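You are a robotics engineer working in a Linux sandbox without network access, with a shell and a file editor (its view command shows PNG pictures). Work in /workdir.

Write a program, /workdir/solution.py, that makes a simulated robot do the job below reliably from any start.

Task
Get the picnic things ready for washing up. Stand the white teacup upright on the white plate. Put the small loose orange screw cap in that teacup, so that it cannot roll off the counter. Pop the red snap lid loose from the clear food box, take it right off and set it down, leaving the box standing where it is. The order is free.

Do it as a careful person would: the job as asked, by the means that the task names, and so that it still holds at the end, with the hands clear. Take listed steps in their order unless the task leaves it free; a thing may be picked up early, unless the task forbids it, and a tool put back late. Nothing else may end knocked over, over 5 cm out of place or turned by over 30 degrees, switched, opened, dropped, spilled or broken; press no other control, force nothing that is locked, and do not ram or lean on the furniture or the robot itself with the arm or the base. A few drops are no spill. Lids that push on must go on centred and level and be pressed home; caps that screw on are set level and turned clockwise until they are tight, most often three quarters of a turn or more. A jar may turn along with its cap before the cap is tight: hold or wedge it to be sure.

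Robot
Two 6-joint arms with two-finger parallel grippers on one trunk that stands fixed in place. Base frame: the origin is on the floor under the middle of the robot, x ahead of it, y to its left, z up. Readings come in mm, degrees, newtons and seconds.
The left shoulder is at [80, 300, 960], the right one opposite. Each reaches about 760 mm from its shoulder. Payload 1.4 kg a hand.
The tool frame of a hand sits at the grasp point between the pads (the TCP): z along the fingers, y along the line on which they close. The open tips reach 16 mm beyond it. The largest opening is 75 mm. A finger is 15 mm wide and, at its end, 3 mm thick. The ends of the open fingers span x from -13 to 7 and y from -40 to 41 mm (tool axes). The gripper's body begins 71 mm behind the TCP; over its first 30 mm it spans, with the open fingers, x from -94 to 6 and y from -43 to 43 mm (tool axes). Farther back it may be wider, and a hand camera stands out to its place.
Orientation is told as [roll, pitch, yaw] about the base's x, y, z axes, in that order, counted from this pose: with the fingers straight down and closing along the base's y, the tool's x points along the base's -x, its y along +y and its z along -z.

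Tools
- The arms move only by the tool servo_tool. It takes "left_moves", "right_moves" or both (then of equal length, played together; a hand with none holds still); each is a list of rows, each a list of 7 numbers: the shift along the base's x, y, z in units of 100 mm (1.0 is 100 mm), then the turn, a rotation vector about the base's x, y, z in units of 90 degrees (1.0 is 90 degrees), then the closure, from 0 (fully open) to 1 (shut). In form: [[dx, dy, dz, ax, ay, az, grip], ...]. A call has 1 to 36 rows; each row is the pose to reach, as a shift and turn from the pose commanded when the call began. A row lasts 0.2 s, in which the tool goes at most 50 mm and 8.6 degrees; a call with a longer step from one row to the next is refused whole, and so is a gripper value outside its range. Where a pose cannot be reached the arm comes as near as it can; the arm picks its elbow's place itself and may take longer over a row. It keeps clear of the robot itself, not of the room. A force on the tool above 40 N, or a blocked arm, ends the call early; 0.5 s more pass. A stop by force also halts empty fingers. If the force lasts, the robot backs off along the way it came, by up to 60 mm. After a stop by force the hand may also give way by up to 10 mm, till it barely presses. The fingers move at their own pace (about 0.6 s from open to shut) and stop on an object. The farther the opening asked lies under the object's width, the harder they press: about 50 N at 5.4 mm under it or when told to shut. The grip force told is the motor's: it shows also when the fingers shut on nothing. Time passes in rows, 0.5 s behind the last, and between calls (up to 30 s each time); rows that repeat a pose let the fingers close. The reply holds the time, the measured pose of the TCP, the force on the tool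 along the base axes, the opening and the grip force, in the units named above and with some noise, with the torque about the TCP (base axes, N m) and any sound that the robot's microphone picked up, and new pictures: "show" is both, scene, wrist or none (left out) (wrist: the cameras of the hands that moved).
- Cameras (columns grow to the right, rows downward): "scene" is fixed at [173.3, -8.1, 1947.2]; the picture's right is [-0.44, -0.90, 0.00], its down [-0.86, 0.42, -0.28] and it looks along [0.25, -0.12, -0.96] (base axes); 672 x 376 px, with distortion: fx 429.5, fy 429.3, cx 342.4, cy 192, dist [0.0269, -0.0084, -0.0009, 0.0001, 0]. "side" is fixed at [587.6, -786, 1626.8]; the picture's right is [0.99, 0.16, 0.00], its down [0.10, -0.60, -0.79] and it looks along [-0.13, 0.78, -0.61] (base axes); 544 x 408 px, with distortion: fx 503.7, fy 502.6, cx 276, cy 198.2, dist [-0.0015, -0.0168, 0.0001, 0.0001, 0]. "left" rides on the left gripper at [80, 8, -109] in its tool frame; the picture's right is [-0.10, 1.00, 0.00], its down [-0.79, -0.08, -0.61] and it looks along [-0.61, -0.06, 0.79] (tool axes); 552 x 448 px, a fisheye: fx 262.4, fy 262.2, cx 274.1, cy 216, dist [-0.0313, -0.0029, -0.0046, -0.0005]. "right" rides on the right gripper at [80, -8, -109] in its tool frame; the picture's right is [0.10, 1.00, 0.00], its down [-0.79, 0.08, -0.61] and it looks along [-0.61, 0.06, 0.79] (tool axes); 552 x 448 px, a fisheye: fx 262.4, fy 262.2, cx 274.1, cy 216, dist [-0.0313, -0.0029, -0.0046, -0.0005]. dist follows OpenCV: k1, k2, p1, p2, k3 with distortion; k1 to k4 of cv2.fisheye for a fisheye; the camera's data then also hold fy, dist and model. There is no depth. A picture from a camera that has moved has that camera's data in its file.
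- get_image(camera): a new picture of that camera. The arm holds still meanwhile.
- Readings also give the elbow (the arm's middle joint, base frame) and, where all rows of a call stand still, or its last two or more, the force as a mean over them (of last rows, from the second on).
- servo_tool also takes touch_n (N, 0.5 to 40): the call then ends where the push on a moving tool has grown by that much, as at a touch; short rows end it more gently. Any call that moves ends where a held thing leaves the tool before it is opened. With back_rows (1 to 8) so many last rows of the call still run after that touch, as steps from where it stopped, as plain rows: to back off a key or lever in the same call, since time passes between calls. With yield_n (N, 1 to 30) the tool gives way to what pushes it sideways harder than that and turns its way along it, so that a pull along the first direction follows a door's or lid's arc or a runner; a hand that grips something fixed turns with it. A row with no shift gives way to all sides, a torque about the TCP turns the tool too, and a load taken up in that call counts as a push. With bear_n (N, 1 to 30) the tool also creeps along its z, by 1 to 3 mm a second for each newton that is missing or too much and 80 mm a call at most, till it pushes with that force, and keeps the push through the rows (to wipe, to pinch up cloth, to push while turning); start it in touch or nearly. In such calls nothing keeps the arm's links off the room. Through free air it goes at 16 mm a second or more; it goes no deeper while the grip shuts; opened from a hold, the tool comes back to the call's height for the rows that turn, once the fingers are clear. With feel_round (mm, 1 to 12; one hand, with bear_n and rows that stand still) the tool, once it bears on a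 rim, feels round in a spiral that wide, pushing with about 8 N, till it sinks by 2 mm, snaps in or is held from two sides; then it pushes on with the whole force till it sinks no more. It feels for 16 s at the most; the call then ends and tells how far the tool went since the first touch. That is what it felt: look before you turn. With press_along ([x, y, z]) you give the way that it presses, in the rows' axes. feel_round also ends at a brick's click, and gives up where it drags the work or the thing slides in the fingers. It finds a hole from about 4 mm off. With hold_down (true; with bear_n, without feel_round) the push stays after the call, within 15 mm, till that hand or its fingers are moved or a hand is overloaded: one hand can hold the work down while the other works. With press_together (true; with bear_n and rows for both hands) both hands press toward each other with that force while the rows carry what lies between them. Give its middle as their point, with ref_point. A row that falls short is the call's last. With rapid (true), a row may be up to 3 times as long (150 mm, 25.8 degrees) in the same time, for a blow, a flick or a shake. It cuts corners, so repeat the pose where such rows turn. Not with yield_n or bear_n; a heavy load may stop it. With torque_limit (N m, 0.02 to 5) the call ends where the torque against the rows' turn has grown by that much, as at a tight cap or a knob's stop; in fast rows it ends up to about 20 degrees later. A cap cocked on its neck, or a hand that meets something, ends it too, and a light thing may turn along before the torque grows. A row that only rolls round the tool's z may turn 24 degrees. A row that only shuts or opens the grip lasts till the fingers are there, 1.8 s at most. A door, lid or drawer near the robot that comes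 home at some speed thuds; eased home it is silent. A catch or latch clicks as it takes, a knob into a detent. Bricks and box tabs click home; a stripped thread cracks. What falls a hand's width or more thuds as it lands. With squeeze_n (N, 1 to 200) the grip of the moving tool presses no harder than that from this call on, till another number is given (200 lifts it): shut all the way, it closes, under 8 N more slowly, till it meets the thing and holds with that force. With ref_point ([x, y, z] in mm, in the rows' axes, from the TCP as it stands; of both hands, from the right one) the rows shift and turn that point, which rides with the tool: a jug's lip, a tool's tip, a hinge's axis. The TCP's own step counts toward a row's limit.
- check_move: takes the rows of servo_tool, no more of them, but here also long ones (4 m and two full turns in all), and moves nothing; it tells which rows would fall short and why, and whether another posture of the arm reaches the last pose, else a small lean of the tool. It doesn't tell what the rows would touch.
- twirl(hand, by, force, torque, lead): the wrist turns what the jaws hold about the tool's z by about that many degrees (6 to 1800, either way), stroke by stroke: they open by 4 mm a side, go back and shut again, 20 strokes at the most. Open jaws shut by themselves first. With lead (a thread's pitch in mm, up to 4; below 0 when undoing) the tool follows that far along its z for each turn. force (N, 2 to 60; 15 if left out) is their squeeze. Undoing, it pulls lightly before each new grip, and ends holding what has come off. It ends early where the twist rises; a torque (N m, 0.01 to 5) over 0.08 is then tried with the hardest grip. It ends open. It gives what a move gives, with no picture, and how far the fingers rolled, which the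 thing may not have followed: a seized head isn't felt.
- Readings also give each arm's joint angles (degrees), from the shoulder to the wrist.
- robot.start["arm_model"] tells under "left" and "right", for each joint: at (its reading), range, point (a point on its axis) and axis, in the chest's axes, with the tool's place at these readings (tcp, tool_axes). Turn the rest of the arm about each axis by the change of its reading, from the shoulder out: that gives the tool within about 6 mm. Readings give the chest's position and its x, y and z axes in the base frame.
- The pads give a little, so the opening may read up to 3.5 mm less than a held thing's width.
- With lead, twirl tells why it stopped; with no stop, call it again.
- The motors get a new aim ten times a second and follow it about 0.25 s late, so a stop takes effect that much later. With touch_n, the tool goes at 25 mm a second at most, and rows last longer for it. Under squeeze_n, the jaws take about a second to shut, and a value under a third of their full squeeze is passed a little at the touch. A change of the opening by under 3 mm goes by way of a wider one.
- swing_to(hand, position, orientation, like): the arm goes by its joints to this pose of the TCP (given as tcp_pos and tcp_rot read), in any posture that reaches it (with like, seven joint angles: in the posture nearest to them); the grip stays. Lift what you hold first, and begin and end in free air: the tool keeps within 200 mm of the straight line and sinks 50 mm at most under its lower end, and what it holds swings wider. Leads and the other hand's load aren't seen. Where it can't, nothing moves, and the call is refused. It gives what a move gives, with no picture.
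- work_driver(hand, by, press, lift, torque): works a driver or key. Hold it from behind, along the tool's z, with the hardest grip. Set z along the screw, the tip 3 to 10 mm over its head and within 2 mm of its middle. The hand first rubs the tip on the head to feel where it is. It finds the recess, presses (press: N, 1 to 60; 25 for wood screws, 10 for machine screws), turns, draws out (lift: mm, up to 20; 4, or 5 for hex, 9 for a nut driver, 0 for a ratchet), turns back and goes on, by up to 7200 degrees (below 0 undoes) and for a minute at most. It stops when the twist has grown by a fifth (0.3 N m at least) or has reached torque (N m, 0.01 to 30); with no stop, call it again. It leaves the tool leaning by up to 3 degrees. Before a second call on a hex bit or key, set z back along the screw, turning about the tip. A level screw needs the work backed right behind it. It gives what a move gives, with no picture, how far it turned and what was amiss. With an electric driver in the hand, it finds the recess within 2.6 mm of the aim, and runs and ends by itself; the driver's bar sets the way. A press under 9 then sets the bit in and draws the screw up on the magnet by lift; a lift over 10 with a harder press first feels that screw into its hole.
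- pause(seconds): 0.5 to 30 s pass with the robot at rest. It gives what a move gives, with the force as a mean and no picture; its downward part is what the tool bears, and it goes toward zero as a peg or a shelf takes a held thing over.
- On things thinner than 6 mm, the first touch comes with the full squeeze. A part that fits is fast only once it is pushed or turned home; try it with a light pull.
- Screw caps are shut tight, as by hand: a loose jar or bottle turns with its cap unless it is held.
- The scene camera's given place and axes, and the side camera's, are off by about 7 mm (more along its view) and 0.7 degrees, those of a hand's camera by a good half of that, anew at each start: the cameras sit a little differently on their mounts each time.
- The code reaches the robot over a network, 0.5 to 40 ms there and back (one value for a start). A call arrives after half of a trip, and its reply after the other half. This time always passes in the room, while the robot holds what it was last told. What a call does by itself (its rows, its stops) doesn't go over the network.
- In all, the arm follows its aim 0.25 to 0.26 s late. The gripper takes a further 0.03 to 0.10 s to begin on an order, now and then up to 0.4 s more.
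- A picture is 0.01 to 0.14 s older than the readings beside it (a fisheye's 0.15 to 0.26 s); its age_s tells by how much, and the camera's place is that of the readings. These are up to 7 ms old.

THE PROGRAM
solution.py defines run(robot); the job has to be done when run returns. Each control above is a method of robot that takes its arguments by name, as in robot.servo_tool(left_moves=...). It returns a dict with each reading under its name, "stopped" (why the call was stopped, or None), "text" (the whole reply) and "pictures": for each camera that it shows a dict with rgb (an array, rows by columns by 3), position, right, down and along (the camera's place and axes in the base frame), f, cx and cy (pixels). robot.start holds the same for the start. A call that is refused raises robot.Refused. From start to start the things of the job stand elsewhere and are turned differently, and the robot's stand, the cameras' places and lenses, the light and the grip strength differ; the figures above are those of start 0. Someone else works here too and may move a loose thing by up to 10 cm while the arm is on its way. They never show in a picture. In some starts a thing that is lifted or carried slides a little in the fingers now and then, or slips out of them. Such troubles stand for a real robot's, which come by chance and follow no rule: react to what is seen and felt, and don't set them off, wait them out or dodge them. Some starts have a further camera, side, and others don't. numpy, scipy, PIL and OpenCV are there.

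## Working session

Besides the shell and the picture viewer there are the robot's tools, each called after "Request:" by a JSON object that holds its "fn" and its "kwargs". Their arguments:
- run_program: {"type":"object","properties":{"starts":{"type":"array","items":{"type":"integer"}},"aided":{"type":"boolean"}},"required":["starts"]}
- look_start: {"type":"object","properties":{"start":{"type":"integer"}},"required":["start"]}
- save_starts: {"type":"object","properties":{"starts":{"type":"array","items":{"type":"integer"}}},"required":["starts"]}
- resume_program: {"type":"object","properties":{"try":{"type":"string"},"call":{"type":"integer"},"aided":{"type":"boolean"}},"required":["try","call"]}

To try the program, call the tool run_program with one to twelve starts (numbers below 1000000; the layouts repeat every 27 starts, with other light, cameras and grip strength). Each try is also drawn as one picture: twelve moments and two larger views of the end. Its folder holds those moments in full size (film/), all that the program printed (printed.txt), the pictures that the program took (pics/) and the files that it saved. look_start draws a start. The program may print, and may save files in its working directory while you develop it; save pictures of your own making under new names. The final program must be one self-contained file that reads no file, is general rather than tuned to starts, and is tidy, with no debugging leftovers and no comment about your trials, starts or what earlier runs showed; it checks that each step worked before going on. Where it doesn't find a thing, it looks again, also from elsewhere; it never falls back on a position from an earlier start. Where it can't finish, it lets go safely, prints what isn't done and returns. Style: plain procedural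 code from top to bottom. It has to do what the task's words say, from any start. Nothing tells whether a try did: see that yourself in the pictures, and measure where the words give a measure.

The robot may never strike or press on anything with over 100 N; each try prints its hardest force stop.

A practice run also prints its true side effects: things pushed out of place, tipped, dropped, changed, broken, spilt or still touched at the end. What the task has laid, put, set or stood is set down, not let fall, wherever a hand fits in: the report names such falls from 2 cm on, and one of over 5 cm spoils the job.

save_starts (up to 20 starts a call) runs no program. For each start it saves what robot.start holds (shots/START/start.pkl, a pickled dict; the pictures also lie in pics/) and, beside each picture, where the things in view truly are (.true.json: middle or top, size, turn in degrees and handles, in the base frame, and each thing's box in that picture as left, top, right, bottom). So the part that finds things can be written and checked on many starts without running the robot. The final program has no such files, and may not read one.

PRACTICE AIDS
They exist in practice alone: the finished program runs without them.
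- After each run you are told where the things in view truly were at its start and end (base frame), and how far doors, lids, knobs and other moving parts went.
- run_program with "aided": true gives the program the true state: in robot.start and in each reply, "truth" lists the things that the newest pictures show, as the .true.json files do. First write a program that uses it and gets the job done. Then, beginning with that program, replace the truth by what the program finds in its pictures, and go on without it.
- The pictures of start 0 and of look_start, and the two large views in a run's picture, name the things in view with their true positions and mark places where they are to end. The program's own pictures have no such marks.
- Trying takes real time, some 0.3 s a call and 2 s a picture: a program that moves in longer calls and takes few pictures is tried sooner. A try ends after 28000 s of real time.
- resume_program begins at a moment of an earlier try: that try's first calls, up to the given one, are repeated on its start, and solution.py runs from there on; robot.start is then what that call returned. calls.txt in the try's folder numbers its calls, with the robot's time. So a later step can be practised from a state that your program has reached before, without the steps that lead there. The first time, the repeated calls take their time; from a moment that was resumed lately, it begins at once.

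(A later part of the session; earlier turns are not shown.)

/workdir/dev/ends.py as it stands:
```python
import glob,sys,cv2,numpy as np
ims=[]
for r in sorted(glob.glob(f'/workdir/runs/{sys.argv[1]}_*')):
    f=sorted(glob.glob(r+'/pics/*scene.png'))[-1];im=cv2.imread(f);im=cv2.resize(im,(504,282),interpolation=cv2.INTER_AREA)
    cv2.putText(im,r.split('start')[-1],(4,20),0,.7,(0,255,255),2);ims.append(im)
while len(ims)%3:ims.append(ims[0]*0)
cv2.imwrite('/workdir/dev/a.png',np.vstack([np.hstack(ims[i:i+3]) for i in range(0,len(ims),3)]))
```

View /workdir/dev/a.png

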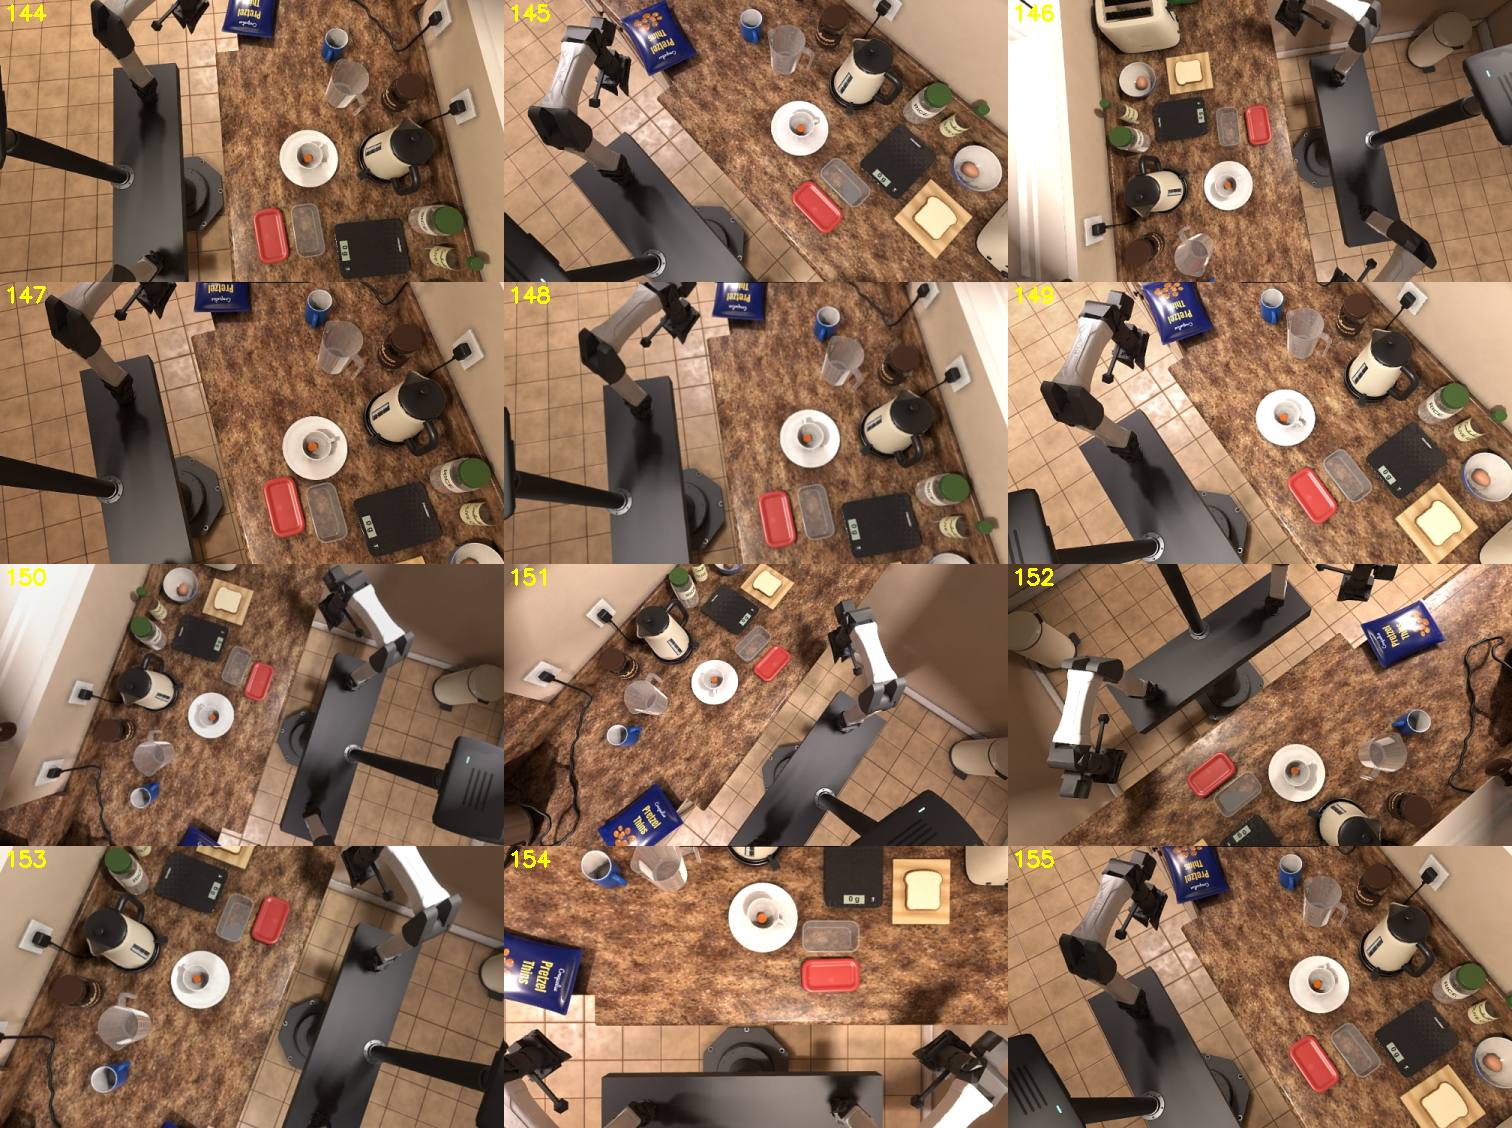

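Request:
{"fn": "run_program", "kwargs": {"starts": [156,157,158,159,160,161,162,163,164,165,166,167]}}

```text
start 156: the program ran to its end; ended at 175 s after 110 calls; force stops 0; side effects: none; picture: runs/058_start156/film.png
truly, at the start (base frame, mm): teacup middle [554.0, 327.0, 945.0], turned -65.0 degrees; side plate middle [500.0, 103.0, 924.0], turned 25.0 degrees; orange bottle cap middle [450.0, -188.0, 922.0], turned -118.0 degrees; food box middle [580.0, -200.0, 944.0], turned -90.0 degrees; blue snack bag middle [482.0, 656.0, 940.0], turned 166.0 degrees; lid middle [580.0, -200.0, 973.0], turned -90.0 degrees; towel drawer middle [629.0, 449.0, 783.0], slid to -0.0 (shut 0.0, open 450.0)
truly, at the end (base frame, mm): teacup middle [492.0, 91.0, 951.0], turned -101.0 degrees; side plate middle [500.0, 103.0, 924.0], turned 25.0 degrees; orange bottle cap middle [493.0, 105.0, 935.0], turned -101.0 degrees; food box middle [583.0, -195.0, 944.0], turned -93.0 degrees; blue snack bag middle [482.0, 656.0, 940.0], turned 166.0 degrees; lid middle [462.0, -190.0, 927.0], turned -91.0 degrees
truly, parts that move: towel drawer slides from 0 (shut) to 450 (open) mm: -0 at the start, -0 to -0 on the way, -0 at the end; kitchen scale tare button slides from 0 (shut) to 2 (open) mm: -0 at the start, -0 to -0 on the way, -0 at the end; kettle switch turns from 0 (shut) to 14 (open) degrees: 0 at the start, 0 to 0 on the way, 0 at the end; kettle lid turns from 0 (shut) to 82 (open) degrees: -0 at the start, -0 to -0 on the way, -0 at the end; toaster cancel button slides from 0 (shut) to 2 (open) mm: -0 at the start, -0 to -0 on the way, -0 at the end; toaster browning dial turns from 0 (shut) to 250 (open) degrees: 100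 at the start, 100 to 100 on the way, 100 at the end

start 157: the program ran to its end; ended at 176 s after 115 calls; force stops 0; side effects: none; picture: runs/058_start157/film.png
truly, at the start (base frame, mm): teacup middle [579.0, 277.0, 945.0], turned -97.0 degrees; side plate middle [527.0, 58.0, 924.0], turned 164.0 degrees; orange bottle cap middle [573.0, -132.0, 922.0], turned -1.0 degrees; food box middle [580.0, -250.0, 944.0], turned -90.0 degrees; blue snack bag middle [482.0, 606.0, 940.0], turned 166.0 degrees; lid middle [580.0, -250.0, 973.0], turned -90.0 degrees; towel drawer middle [629.0, 399.0, 783.0], slid to -0.0 (shut 0.0, open 450.0)
truly, at the end (base frame, mm): teacup middle [518.0, 49.0, 951.0], turned -129.0 degrees; side plate middle [527.0, 58.0, 924.0], turned 164.0 degrees; orange bottle cap middle [530.0, 51.0, 935.0], turned 49.0 degrees; food box middle [580.0, -250.0, 944.0], turned -92.0 degrees; blue snack bag middle [482.0, 606.0, 940.0], turned 166.0 degrees; lid middle [465.0, -231.0, 927.0], turned -92.0 degrees
truly, parts that move: towel drawer slides from 0 (shut) to 450 (open) mm: -0 at the start, -0 to -0 on the way, -0 at the end; kettle switch turns from 0 (shut) to 14 (open) degrees: 0 at the start, 0 to 0 on the way, 0 at the end; kitchen scale tare button slides from 0 (shut) to 2 (open) mm: -0 at the start, -0 to -0 on the way, -0 at the end; kettle lid turns from 0 (shut) to 82 (open) degrees: -0 at the start, -0 to -0 on the way, -0 at the end; toaster cancel button slides from 0 (shut) to 2 (open) mm: -0 at the start, -0 to -0 on the way, -0 at the end; toaster browning dial turns from 0 (shut) to 250 (open) degrees: 100 at the start, 100 to 100 on the way, 100 at the end

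start 158: the program ran to its end; ended at 169 s after 125 calls; force stops 0; side effects: none; picture: runs/058_start158/film.png
truly, at the start (base frame, mm): teacup middle [593.0, 173.0, 945.0], turned -94.0 degrees; side plate middle [620.0, -10.0, 924.0], turned -90.0 degrees; orange bottle cap middle [467.0, -77.0, 922.0], turned 37.0 degrees; food box middle [580.0, -250.0, 944.0], turned -90.0 degrees; blue snack bag middle [482.0, 606.0, 940.0], turned 166.0 degrees; lid middle [580.0, -250.0, 973.0], turned -90.0 degrees; towel drawer middle [629.0, 399.0, 783.0], slid to -0.0 (shut 0.0, open 450.0)
truly, at the end (base frame, mm): teacup middle [620.0, -18.0, 951.0], turned -91.0 degrees; side plate middle [620.0, -10.0, 924.0], turned -90.0 degrees; orange bottle cap middle [626.0, -5.0, 935.0], turned 64.0 degrees; food box middle [578.0, -240.0, 944.0], turned -92.0 degrees; blue snack bag middle [482.0, 606.0, 940.0], turned 166.0 degrees; lid middle [459.0, -189.0, 927.0], turned -93.0 degrees
truly, parts that move: towel drawer slides from 0 (shut) to 450 (open) mm: -0 at the start, -0 to -0 on the way, -0 at the end; kettle switch turns from 0 (shut) to 14 (open) degrees: 0 at the start, 0 to 0 on the way, 0 at the end; kettle lid turns from 0 (shut) to 82 (open) degrees: -0 at the start, -0 to -0 on the way, -0 at the end; kitchen scale tare button slides from 0 (shut) to 2 (open) mm: -0 at the start, -0 to -0 on the way, -0 at the end; toaster cancel button slides from 0 (shut) to 2 (open) mm: -0 at the start, -0 to -0 on the way, -0 at the end

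start 159: the program ran to its end; ended at 149 s after 95 calls; force stops 0; side effects: none; picture: runs/058_start159/film.png
truly, at the start (base frame, mm): teacup middle [603.0, 247.0, 945.0], turned -171.0 degrees; side plate middle [553.0, 36.0, 924.0], turned 90.0 degrees; orange bottle cap middle [442.0, -154.0, 922.0], turned -151.0 degrees; food box middle [580.0, -250.0, 944.0], turned -90.0 degrees; blue snack bag middle [482.0, 606.0, 940.0], turned 166.0 degrees; lid middle [580.0, -250.0, 973.0], turned -90.0 degrees; towel drawer middle [629.0, 399.0, 783.0], slid to -0.0 (shut 0.0, open 450.0)
truly, at the end (base frame, mm): teacup middle [544.0, 36.0, 951.0], turned 171.0 degrees; side plate middle [553.0, 36.0, 924.0], turned 90.0 degrees; orange bottle cap middle [562.0, 30.0, 935.0], turned -120.0 degrees; food box middle [580.0, -246.0, 944.0], turned -88.0 degrees; blue snack bag middle [482.0, 606.0, 940.0], turned 166.0 degrees; lid middle [462.0, -231.0, 927.0], turned -88.0 degrees
truly, parts that move: towel drawer slides from 0 (shut) to 450 (open) mm: -0 at the start, -0 to -0 on the way, -0 at the end; kettle switch turns from 0 (shut) to 14 (open) degrees: 0 at the start, 0 to 0 on the way, 0 at the end; kettle lid turns from 0 (shut) to 82 (open) degrees: -0 at the start, -0 to -0 on the way, -0 at the end; kitchen scale tare button slides from 0 (shut) to 2 (open) mm: -0 at the start, -0 to -0 on the way, -0 at the end; toaster cancel button slides from 0 (shut) to 2 (open) mm: -0 at the start, -0 to -0 on the way, -0 at the end; toaster browning dial turns from 0 (shut) to 250 (open) degrees: 100 at the start, 100 to 100 on the way, 100 at the end

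start 160: the program ran to its end; ended at 177 s after 112 calls; force stops 0; side effects: none; picture: runs/058_start160/film.png
truly, at the start (base frame, mm): teacup middle [505.0, 270.0, 945.0], turned 148.0 degrees; side plate middle [522.0, 0.0, 924.0], turned -74.0 degrees; orange bottle cap middle [504.0, -176.0, 922.0], turned -68.0 degrees; food box middle [580.0, -250.0, 944.0], turned -90.0 degrees; blue snack bag middle [482.0, 606.0, 940.0], turned 166.0 degrees; lid middle [580.0, -250.0, 973.0], turned -90.0 degrees; towel drawer middle [629.0, 399.0, 783.0], slid to -0.0 (shut 0.0, open 450.0)
truly, at the end (base frame, mm): teacup middle [513.0, 13.0, 951.0], turned 103.0 degrees; side plate middle [522.0, 0.0, 924.0], turned -74.0 degrees; orange bottle cap middle [508.0, 5.0, 935.0], turned -34.0 degrees; food box middle [581.0, -247.0, 944.0], turned -91.0 degrees; blue snack bag middle [482.0, 606.0, 940.0], turned 166.0 degrees; lid middle [467.0, -238.0, 927.0], turned -88.0 degrees
truly, parts that move: towel drawer slides from 0 (shut) to 450 (open) mm: -0 at the start, -0 to -0 on the way, -0 at the end; kitchen scale tare button slides from 0 (shut) to 2 (open) mm: -0 at the start, -0 to -0 on the way, -0 at the end; kettle switch turns from 0 (shut) to 14 (open) degrees: 0 at the start, 0 to 0 on the way, 0 at the end; kettle lid turns from 0 (shut) to 82 (open) degrees: -0 at the start, -0 to -0 on the way, -0 at the end; toaster cancel button slides from 0 (shut) to 2 (open) mm: -0 at the start, -0 to -0 on the way, -0 at the end; toaster browning dial turns from 0 (shut) to 250 (open) degrees: 100 at the start, 100 to 100 on the way, 100 at the end

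start 161: the program ran to its end; ended at 173 s after 110 calls; force stops 0; side effects: none; picture: runs/058_start161/film.png
truly, at the start (base frame, mm): teacup middle [534.0, 281.0, 945.0], turned 75.0 degrees; side plate middle [620.0, 90.0, 924.0], turned -90.0 degrees; orange bottle cap middle [476.0, -158.0, 922.0], turned -92.0 degrees; food box middle [580.0, -150.0, 944.0], turned -90.0 degrees
truly, at the end (base frame, mm): teacup middle [625.0, 93.0, 951.0], turned 35.0 degrees; side plate middle [620.0, 90.0, 924.0], turned -90.0 degrees; orange bottle cap middle [608.0, 90.0, 935.0], turned -88.0 degrees; food box middle [580.0, -149.0, 944.0], turned -90.0 degrees; blue snack bag middle [482.0, 706.0, 940.0], turned 166.0 degrees; lid middle [461.0, -146.0, 927.0], turned -89.0 degrees
truly, parts that move: kitchen scale tare button slides from 0 (shut) to 2 (open) mm: -0 at the start, -0 to -0 on the way, -0 at the end; kettle switch turns from 0 (shut) to 14 (open) degrees: 0 at the start, 0 to 0 on the way, 0 at the end; towel drawer slides from 0 (shut) to 450 (open) mm: -0 at the start, -0 to -0 on the way, -0 at the end; kettle lid turns from 0 (shut) to 82 (open) degrees: -0 at the start, -0 to -0 on the way, -0 at the end; toaster cancel button slides from 0 (shut) to 2 (open) mm: -0 at the start, -0 to -0 on the way, -0 at the end

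start 162: the program ran to its end; ended at 150 s after 97 calls; force stops 0; side effects: none; picture: runs/058_start162/film.png
truly, at the start (base frame, mm): teacup middle [444.0, 112.0, 945.0], turned -178.0 degrees; side plate middle [620.0, -10.0, 924.0], turned -90.0 degrees; orange bottle cap middle [481.0, -83.0, 922.0], turned 51.0 degrees; food box middle [580.0, -250.0, 944.0], turned -90.0 degrees; blue snack bag middle [482.0, 606.0, 940.0], turned 166.0 degrees; lid middle [580.0, -250.0, 973.0], turned -90.0 degrees; towel drawer middle [629.0, 399.0, 783.0], slid to -0.0 (shut 0.0, open 450.0)
truly, at the end (base frame, mm): teacup middle [639.0, 4.0, 951.0], turned 122.0 degrees; side plate middle [620.0, -10.0, 924.0], turned -90.0 degrees; orange bottle cap middle [641.0, -6.0, 935.0], turned 142.0 degrees; food box middle [578.0, -247.0, 944.0], turned -93.0 degrees; blue snack bag middle [482.0, 606.0, 940.0], turned 166.0 degrees; lid middle [465.0, -166.0, 927.0], turned -92.0 degrees
truly, parts that move: towel drawer slides from 0 (shut) to 450 (open) mm: -0 at the start, -0 to -0 on the way, -0 at the end; kettle switch turns from 0 (shut) to 14 (open) degrees: 0 at the start, 0 to 0 on the way, 0 at the end; kettle lid turns from 0 (shut) to 82 (open) degrees: -0 at the start, -0 to -0 on the way, -0 at the end; kitchen scale tare button slides from 0 (shut) to 2 (open) mm: -0 at the start, -0 to -0 on the way, -0 at the end; toaster cancel button slides from 0 (shut) to 2 (open) mm: -0 at the start, -0 to -0 on the way, -0 at the end

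start 163: the program ran to its end; ended at 149 s after 94 calls; force stops 0; side effects: none; picture: runs/058_start163/film.png
truly, at the start (base frame, mm): teacup middle [494.0, 277.0, 945.0], turned 148.0 degrees; side plate middle [620.0, -10.0, 924.0], turned -90.0 degrees; orange bottle cap middle [471.0, -185.0, 922.0], turned 104.0 degrees; food box middle [580.0, -250.0, 944.0], turned -90.0 degrees; blue snack bag middle [482.0, 606.0, 940.0], turned 166.0 degrees; lid middle [580.0, -250.0, 973.0], turned -90.0 degrees; towel drawer middle [629.0, 399.0, 783.0], slid to -0.0 (shut 0.0, open 450.0)
truly, at the end (base frame, mm): teacup middle [609.0, 0.0, 951.0], turned 112.0 degrees; side plate middle [620.0, -10.0, 924.0], turned -90.0 degrees; orange bottle cap middle [608.0, -7.0, 935.0], turned 114.0 degrees; food box middle [581.0, -247.0, 944.0], turned -91.0 degrees; blue snack bag middle [482.0, 606.0, 940.0], turned 166.0 degrees; lid middle [470.0, -222.0, 927.0], turned -92.0 degrees
truly, parts that move: towel drawer slides from 0 (shut) to 450 (open) mm: -0 at the start, -0 to -0 on the way, -0 at the end; kettle switch turns from 0 (shut) to 14 (open) degrees: 0 at the start, 0 to 0 on the way, 0 at the end; kettle lid turns from 0 (shut) to 82 (open) degrees: -0 at the start, -0 to -0 on the way, -0 at the end; kitchen scale tare button slides from 0 (shut) to 2 (open) mm: -0 at the start, -0 to -0 on the way, -0 at the end; toaster cancel button slides from 0 (shut) to 2 (open) mm: -0 at the start, -0 to -0 on the way, -0 at the end; toaster browning dial turns from 0 (shut) to 250 (open) degrees: 100 at the start, 100 to 100 on the way, 100 at the end

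start 164: the program ran to its end; ended at 239 s after 162 calls; force stops 0; side effects: none; picture: runs/058_start164/film.png
truly, at the start (base frame, mm): teacup middle [500.0, 328.0, 945.0], turned 72.0 degrees; side plate middle [620.0, 90.0, 924.0], turned -90.0 degrees; orange bottle cap middle [479.0, -137.0, 922.0], turned 24.0 degrees; food box middle [580.0, -150.0, 944.0], turned -90.0 degrees; blue snack bag middle [482.0, 706.0, 940.0], turned 166.0 degrees
truly, at the end (base frame, mm): teacup middle [623.0, 92.0, 951.0], turned 24.0 degrees; side plate middle [620.0, 90.0, 924.0], turned -90.0 degrees; orange bottle cap middle [607.0, 92.0, 935.0], turned 31.0 degrees; food box middle [581.0, -141.0, 944.0], turned -89.0 degrees; blue snack bag middle [482.0, 706.0, 940.0], turned 166.0 degrees; lid middle [464.0, -140.0, 927.0], turned -88.0 degrees
truly, parts that move: kettle switch turns from 0 (shut) to 14 (open) degrees: 0 at the start, 0 to 0 on the way, 0 at the end; kettle lid turns from 0 (shut) to 82 (open) degrees: -0 at the start, -0 to -0 on the way, -0 at the end; kitchen scale tare button slides from 0 (shut) to 2 (open) mm: -0 at the start, -0 to -0 on the way, -0 at the end; towel drawer slides from 0 (shut) to 450 (open) mm: -0 at the start, -0 to -0 on the way, -0 at the end; toaster cancel button slides from 0 (shut) to 2 (open) mm: -0 at the start, -0 to -0 on the way, -0 at the end; toaster browning dial turns from 0 (shut) to 250 (open) degrees: 100 at the start, 100 to 100 on the way, 100 at the end
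Trouble: the lid snapped on again.

start 165: the program ran to its end; ended at 150 s after 101 calls; force stops 0; side effects: none; picture: runs/058_start165/film.png
truly, at the start (base frame, mm): teacup middle [607.0, 277.0, 945.0], turned 9.0 degrees; side plate middle [540.0, 109.0, 924.0], turned 91.0 degrees; orange bottle cap middle [496.0, -64.0, 922.0], turned -62.0 degrees; food box middle [580.0, -200.0, 944.0], turned -90.0 degrees; blue snack bag middle [482.0, 656.0, 940.0], turned 166.0 degrees; lid middle [580.0, -200.0, 973.0], turned -90.0 degrees; towel drawer middle [629.0, 449.0, 783.0], slid to -0.0 (shut 0.0, open 450.0)
truly, at the end (base frame, mm): teacup middle [546.0, 105.0, 951.0], turned -30.0 degrees; side plate middle [540.0, 109.0, 924.0], turned 91.0 degrees; orange bottle cap middle [532.0, 115.0, 935.0], turned -65.0 degrees; food box middle [582.0, -195.0, 944.0], turned -90.0 degrees; blue snack bag middle [482.0, 656.0, 940.0], turned 166.0 degrees; lid middle [466.0, -183.0, 927.0], turned -90.0 degrees
truly, parts that move: towel drawer slides from 0 (shut) to 450 (open) mm: -0 at the start, -0 to -0 on the way, -0 at the end; kettle switch turns from 0 (shut) to 14 (open) degrees: 0 at the start, 0 to 0 on the way, 0 at the end; kitchen scale tare button slides from 0 (shut) to 2 (open) mm: -0 at the start, -0 to -0 on the way, -0 at the end; kettle lid turns from 0 (shut) to 82 (open) degrees: -0 at the start, -0 to -0 on the way, -0 at the end; toaster browning dial turns from 0 (shut) to 250 (open) degrees: 100 at the start, 100 to 100 on the way, 100 at the end; toaster cancel button slides from 0 (shut) to 2 (open) mm: -0 at the start, -0 to -0 on the way, -0 at the end

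start 166: the program ran to its end; ended at 151 s after 99 calls; force stops 0; side effects: none; picture: runs/058_start166/film.png
truly, at the start (base frame, mm): teacup middle [522.0, 211.0, 945.0], turned -142.0 degrees; side plate middle [558.0, 15.0, 924.0], turned -82.0 degrees; orange bottle cap middle [464.0, -189.0, 922.0], turned 20.0 degrees; food box middle [580.0, -250.0, 944.0], turned -90.0 degrees; blue snack bag middle [482.0, 606.0, 940.0], turned 166.0 degrees; lid middle [580.0, -250.0, 973.0], turned -90.0 degrees; towel drawer middle [629.0, 399.0, 783.0], slid to -0.0 (shut 0.0, open 450.0)
truly, at the end (base frame, mm): teacup middle [548.0, 8.0, 951.0], turned -143.0 degrees; side plate middle [558.0, 15.0, 924.0], turned -82.0 degrees; orange bottle cap middle [552.0, 18.0, 935.0], turned 66.0 degrees; food box middle [580.0, -246.0, 944.0], turned -90.0 degrees; blue snack bag middle [482.0, 606.0, 940.0], turned 166.0 degrees; lid middle [464.0, -221.0, 927.0], turned -90.0 degrees
truly, parts that move: towel drawer slides from 0 (shut) to 450 (open) mm: -0 at the start, -0 to -0 on the way, -0 at the end; kettle switch turns from 0 (shut) to 14 (open) degrees: 0 at the start, 0 to 0 on the way, 0 at the end; kettle lid turns from 0 (shut) to 82 (open) degrees: -0 at the start, -0 to -0 on the way, -0 at the end; kitchen scale tare button slides from 0 (shut) to 2 (open) mm: -0 at the start, -0 to -0 on the way, -0 at the end; toaster browning dial turns from 0 (shut) to 250 (open) degrees: 100 at the start, 100 to 100 on the way, 100 at the end; toaster cancel button slides from 0 (shut) to 2 (open) mm: -0 at the start, -0 to -0 on the way, -0 at the end

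start 167: the program ran to its end; ended at 241 s after 153 calls; force stops 0; side effects: none; picture: runs/058_start167/film.png
truly, at the start (base frame, mm): teacup middle [578.0, 220.0, 945.0], turned -60.0 degrees; side plate middle [629.0, -100.0, 924.0], turned 94.0 degrees; orange bottle cap middle [499.0, -262.0, 922.0], turned 114.0 degrees; food box middle [580.0, -300.0, 944.0], turned -90.0 degrees; blue snack bag middle [482.0, 556.0, 940.0], turned 166.0 degrees; lid middle [580.0, -300.0, 973.0], turned -90.0 degrees; towel drawer middle [629.0, 349.0, 783.0], slid to -0.0 (shut 0.0, open 450.0)
truly, at the end (base frame, mm): teacup middle [643.0, -103.0, 951.0], turned -33.0 degrees; side plate middle [629.0, -100.0, 924.0], turned 94.0 degrees; orange bottle cap middle [633.0, -99.0, 935.0], turned -121.0 degrees; food box middle [584.0, -296.0, 944.0], turned -93.0 degrees; blue snack bag middle [482.0, 556.0, 940.0], turned 166.0 degrees; lid middle [474.0, -267.0, 927.0], turned -92.0 degrees
truly, parts that move: towel drawer slides from 0 (shut) to 450 (open) mm: -0 at the start, -0 to -0 on the way, -0 at the end; kitchen scale tare button slides from 0 (shut) to 2 (open) mm: -0 at the start, -0 to -0 on the way, -0 at the end; kettle switch turns from 0 (shut) to 14 (open) degrees: 0 at the start, 0 to 0 on the way, 0 at the end; kettle lid turns from 0 (shut) to 82 (open) degrees: -0 at the start, -0 to -0 on the way, -0 at the end; toaster cancel button slides from 0 (shut) to 2 (open) mm: -0 at the start, -0 to -0 on the way, -0 at the end; toaster browning dial turns from 0 (shut) to 250 (open) degrees: 100 at the start, 100 to 100 on the way, 100 at the end
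Trouble: the cup has slid down in the fingers.
```

```bash
cd /workdir; python3 dev/ends.py 058; python3 dev/lint.py; cmp solution.py dev/final_v1.py && cmp solution.py runs/058_start167/solution.py && cmp solution.py runs/056_start132/solution.py && echo "same file in all three batches"; grep -nE "truth|open\(|pickle|import os|imwrite|DEV" solution.py; grep -H . runs/05[678]_start*/printed.txt
```

```text
unused top {'run'}
long []
blank3 [] tight [52, 127, 613, 1032, 1115, 1204, 1295, 1448]
S keys ['aim', 'box_open', 'closure', 'cup_passed', 'done', 'errors', 'friction', 'good_looks', 'latched', 'load', 'looked_from', 'mount', 'overview', 'places', 'read', 'reply', 'riding', 'robot', 'scene', 'slack', 'spread', 'taken', 'tries']
same file in all three batches
runs/056_start141/printed.txt:Trouble: the cup is no longer where it was.
runs/057_start151/printed.txt:Trouble: the lid is still on fast.
runs/058_start164/printed.txt:Trouble: the lid snapped on again.
runs/058_start167/printed.txt:Trouble: the cup has slid down in the fingers.
```

View /workdir/dev/a.png

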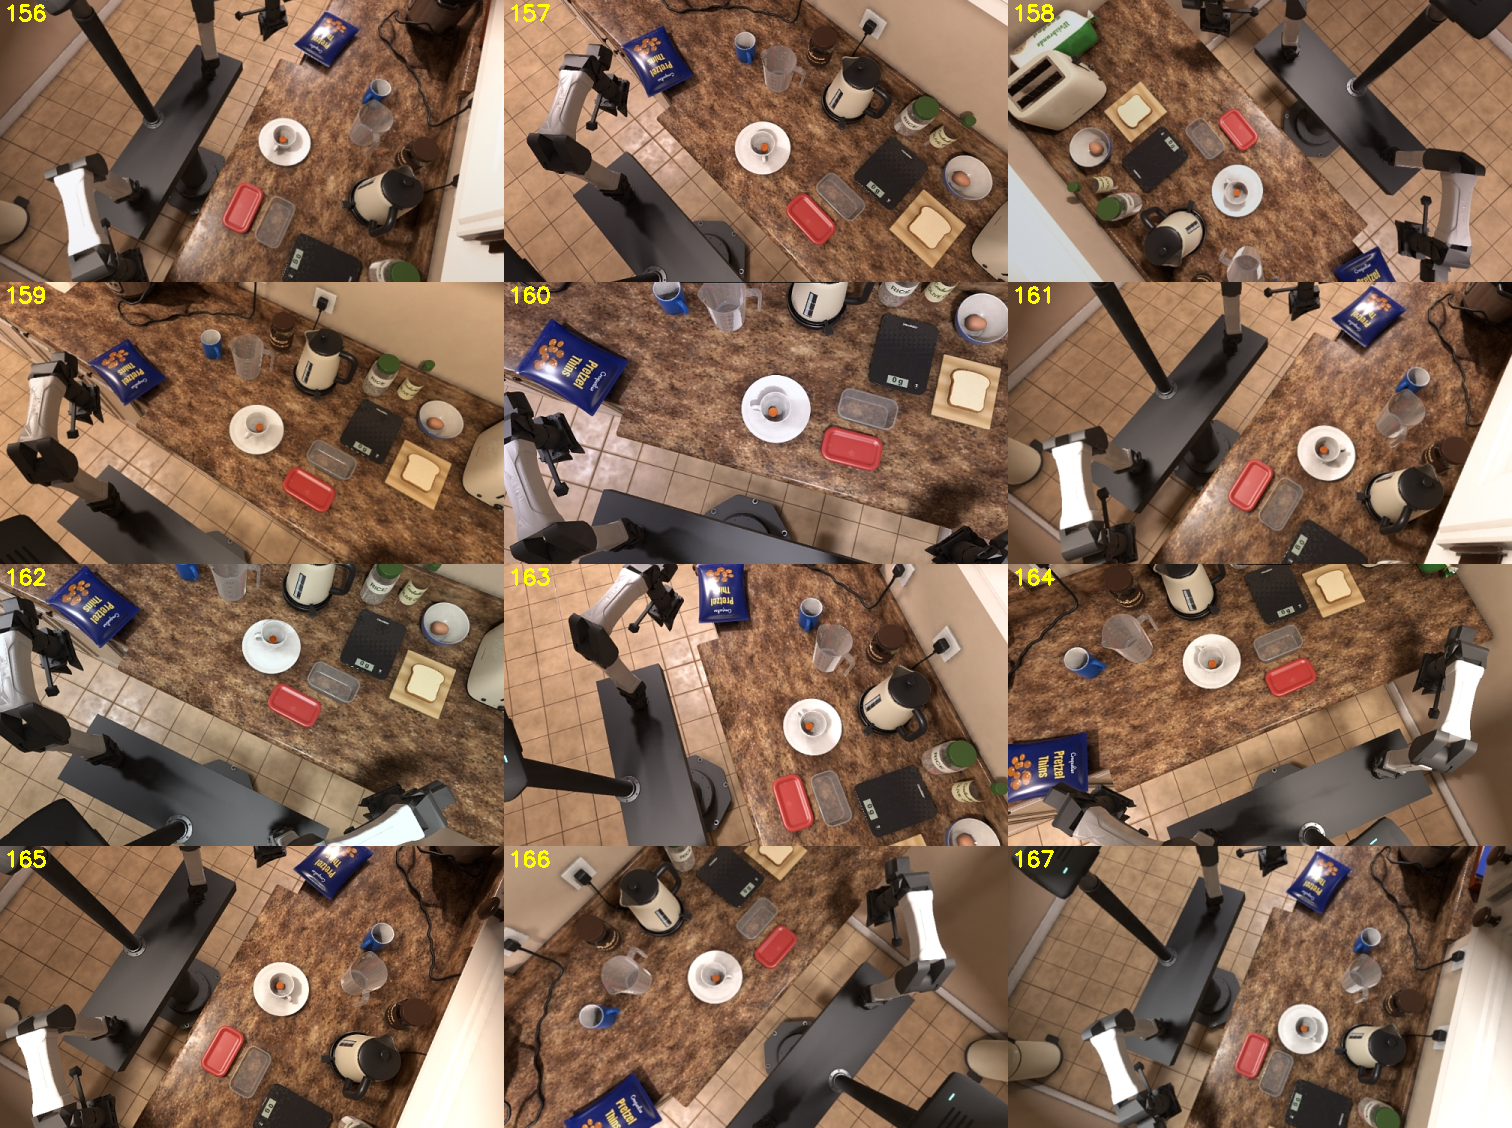

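View /workdir/runs/058_start167/film.png

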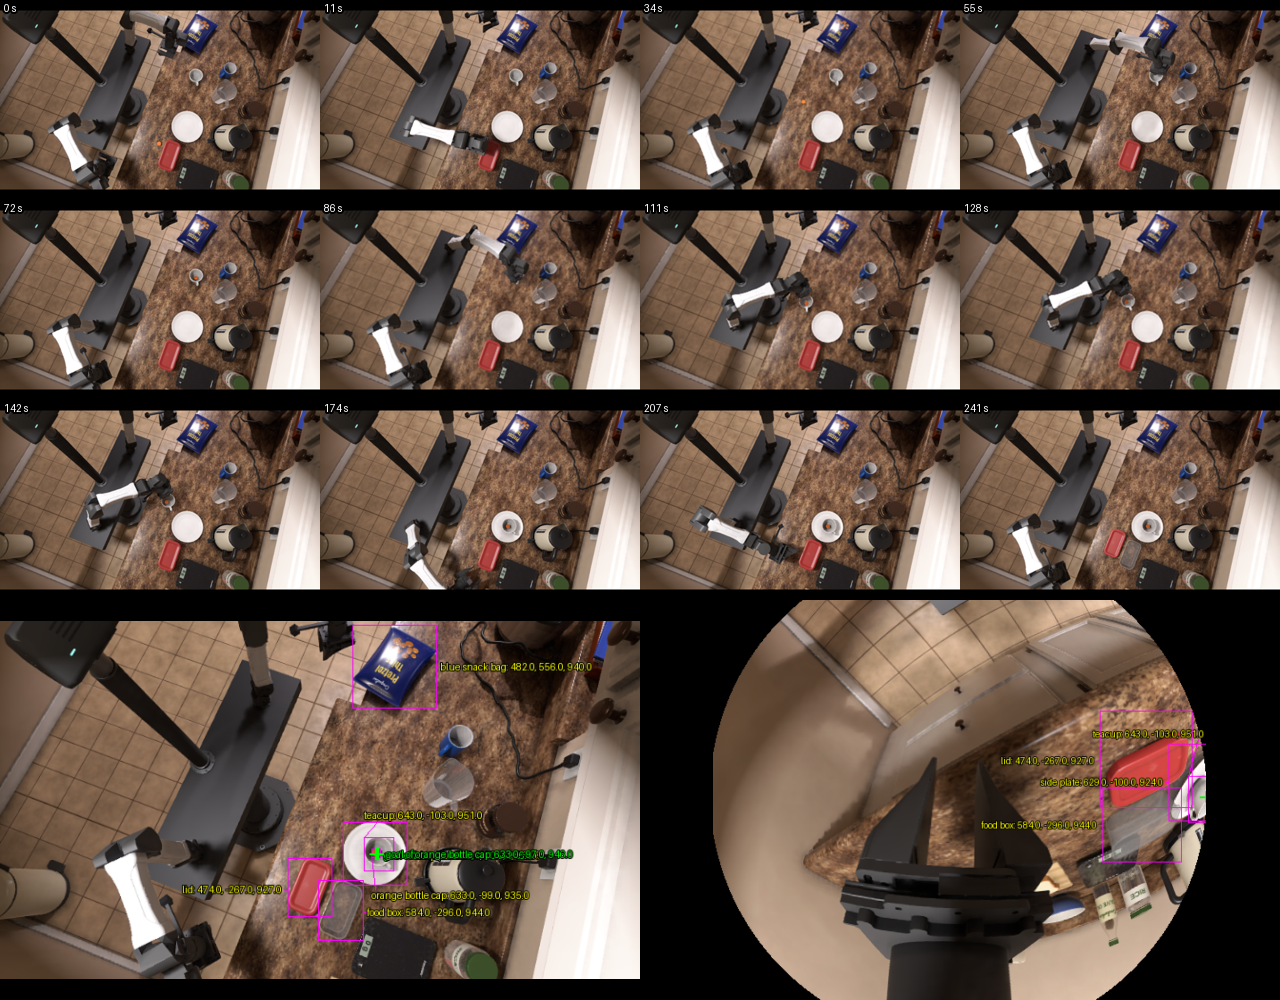

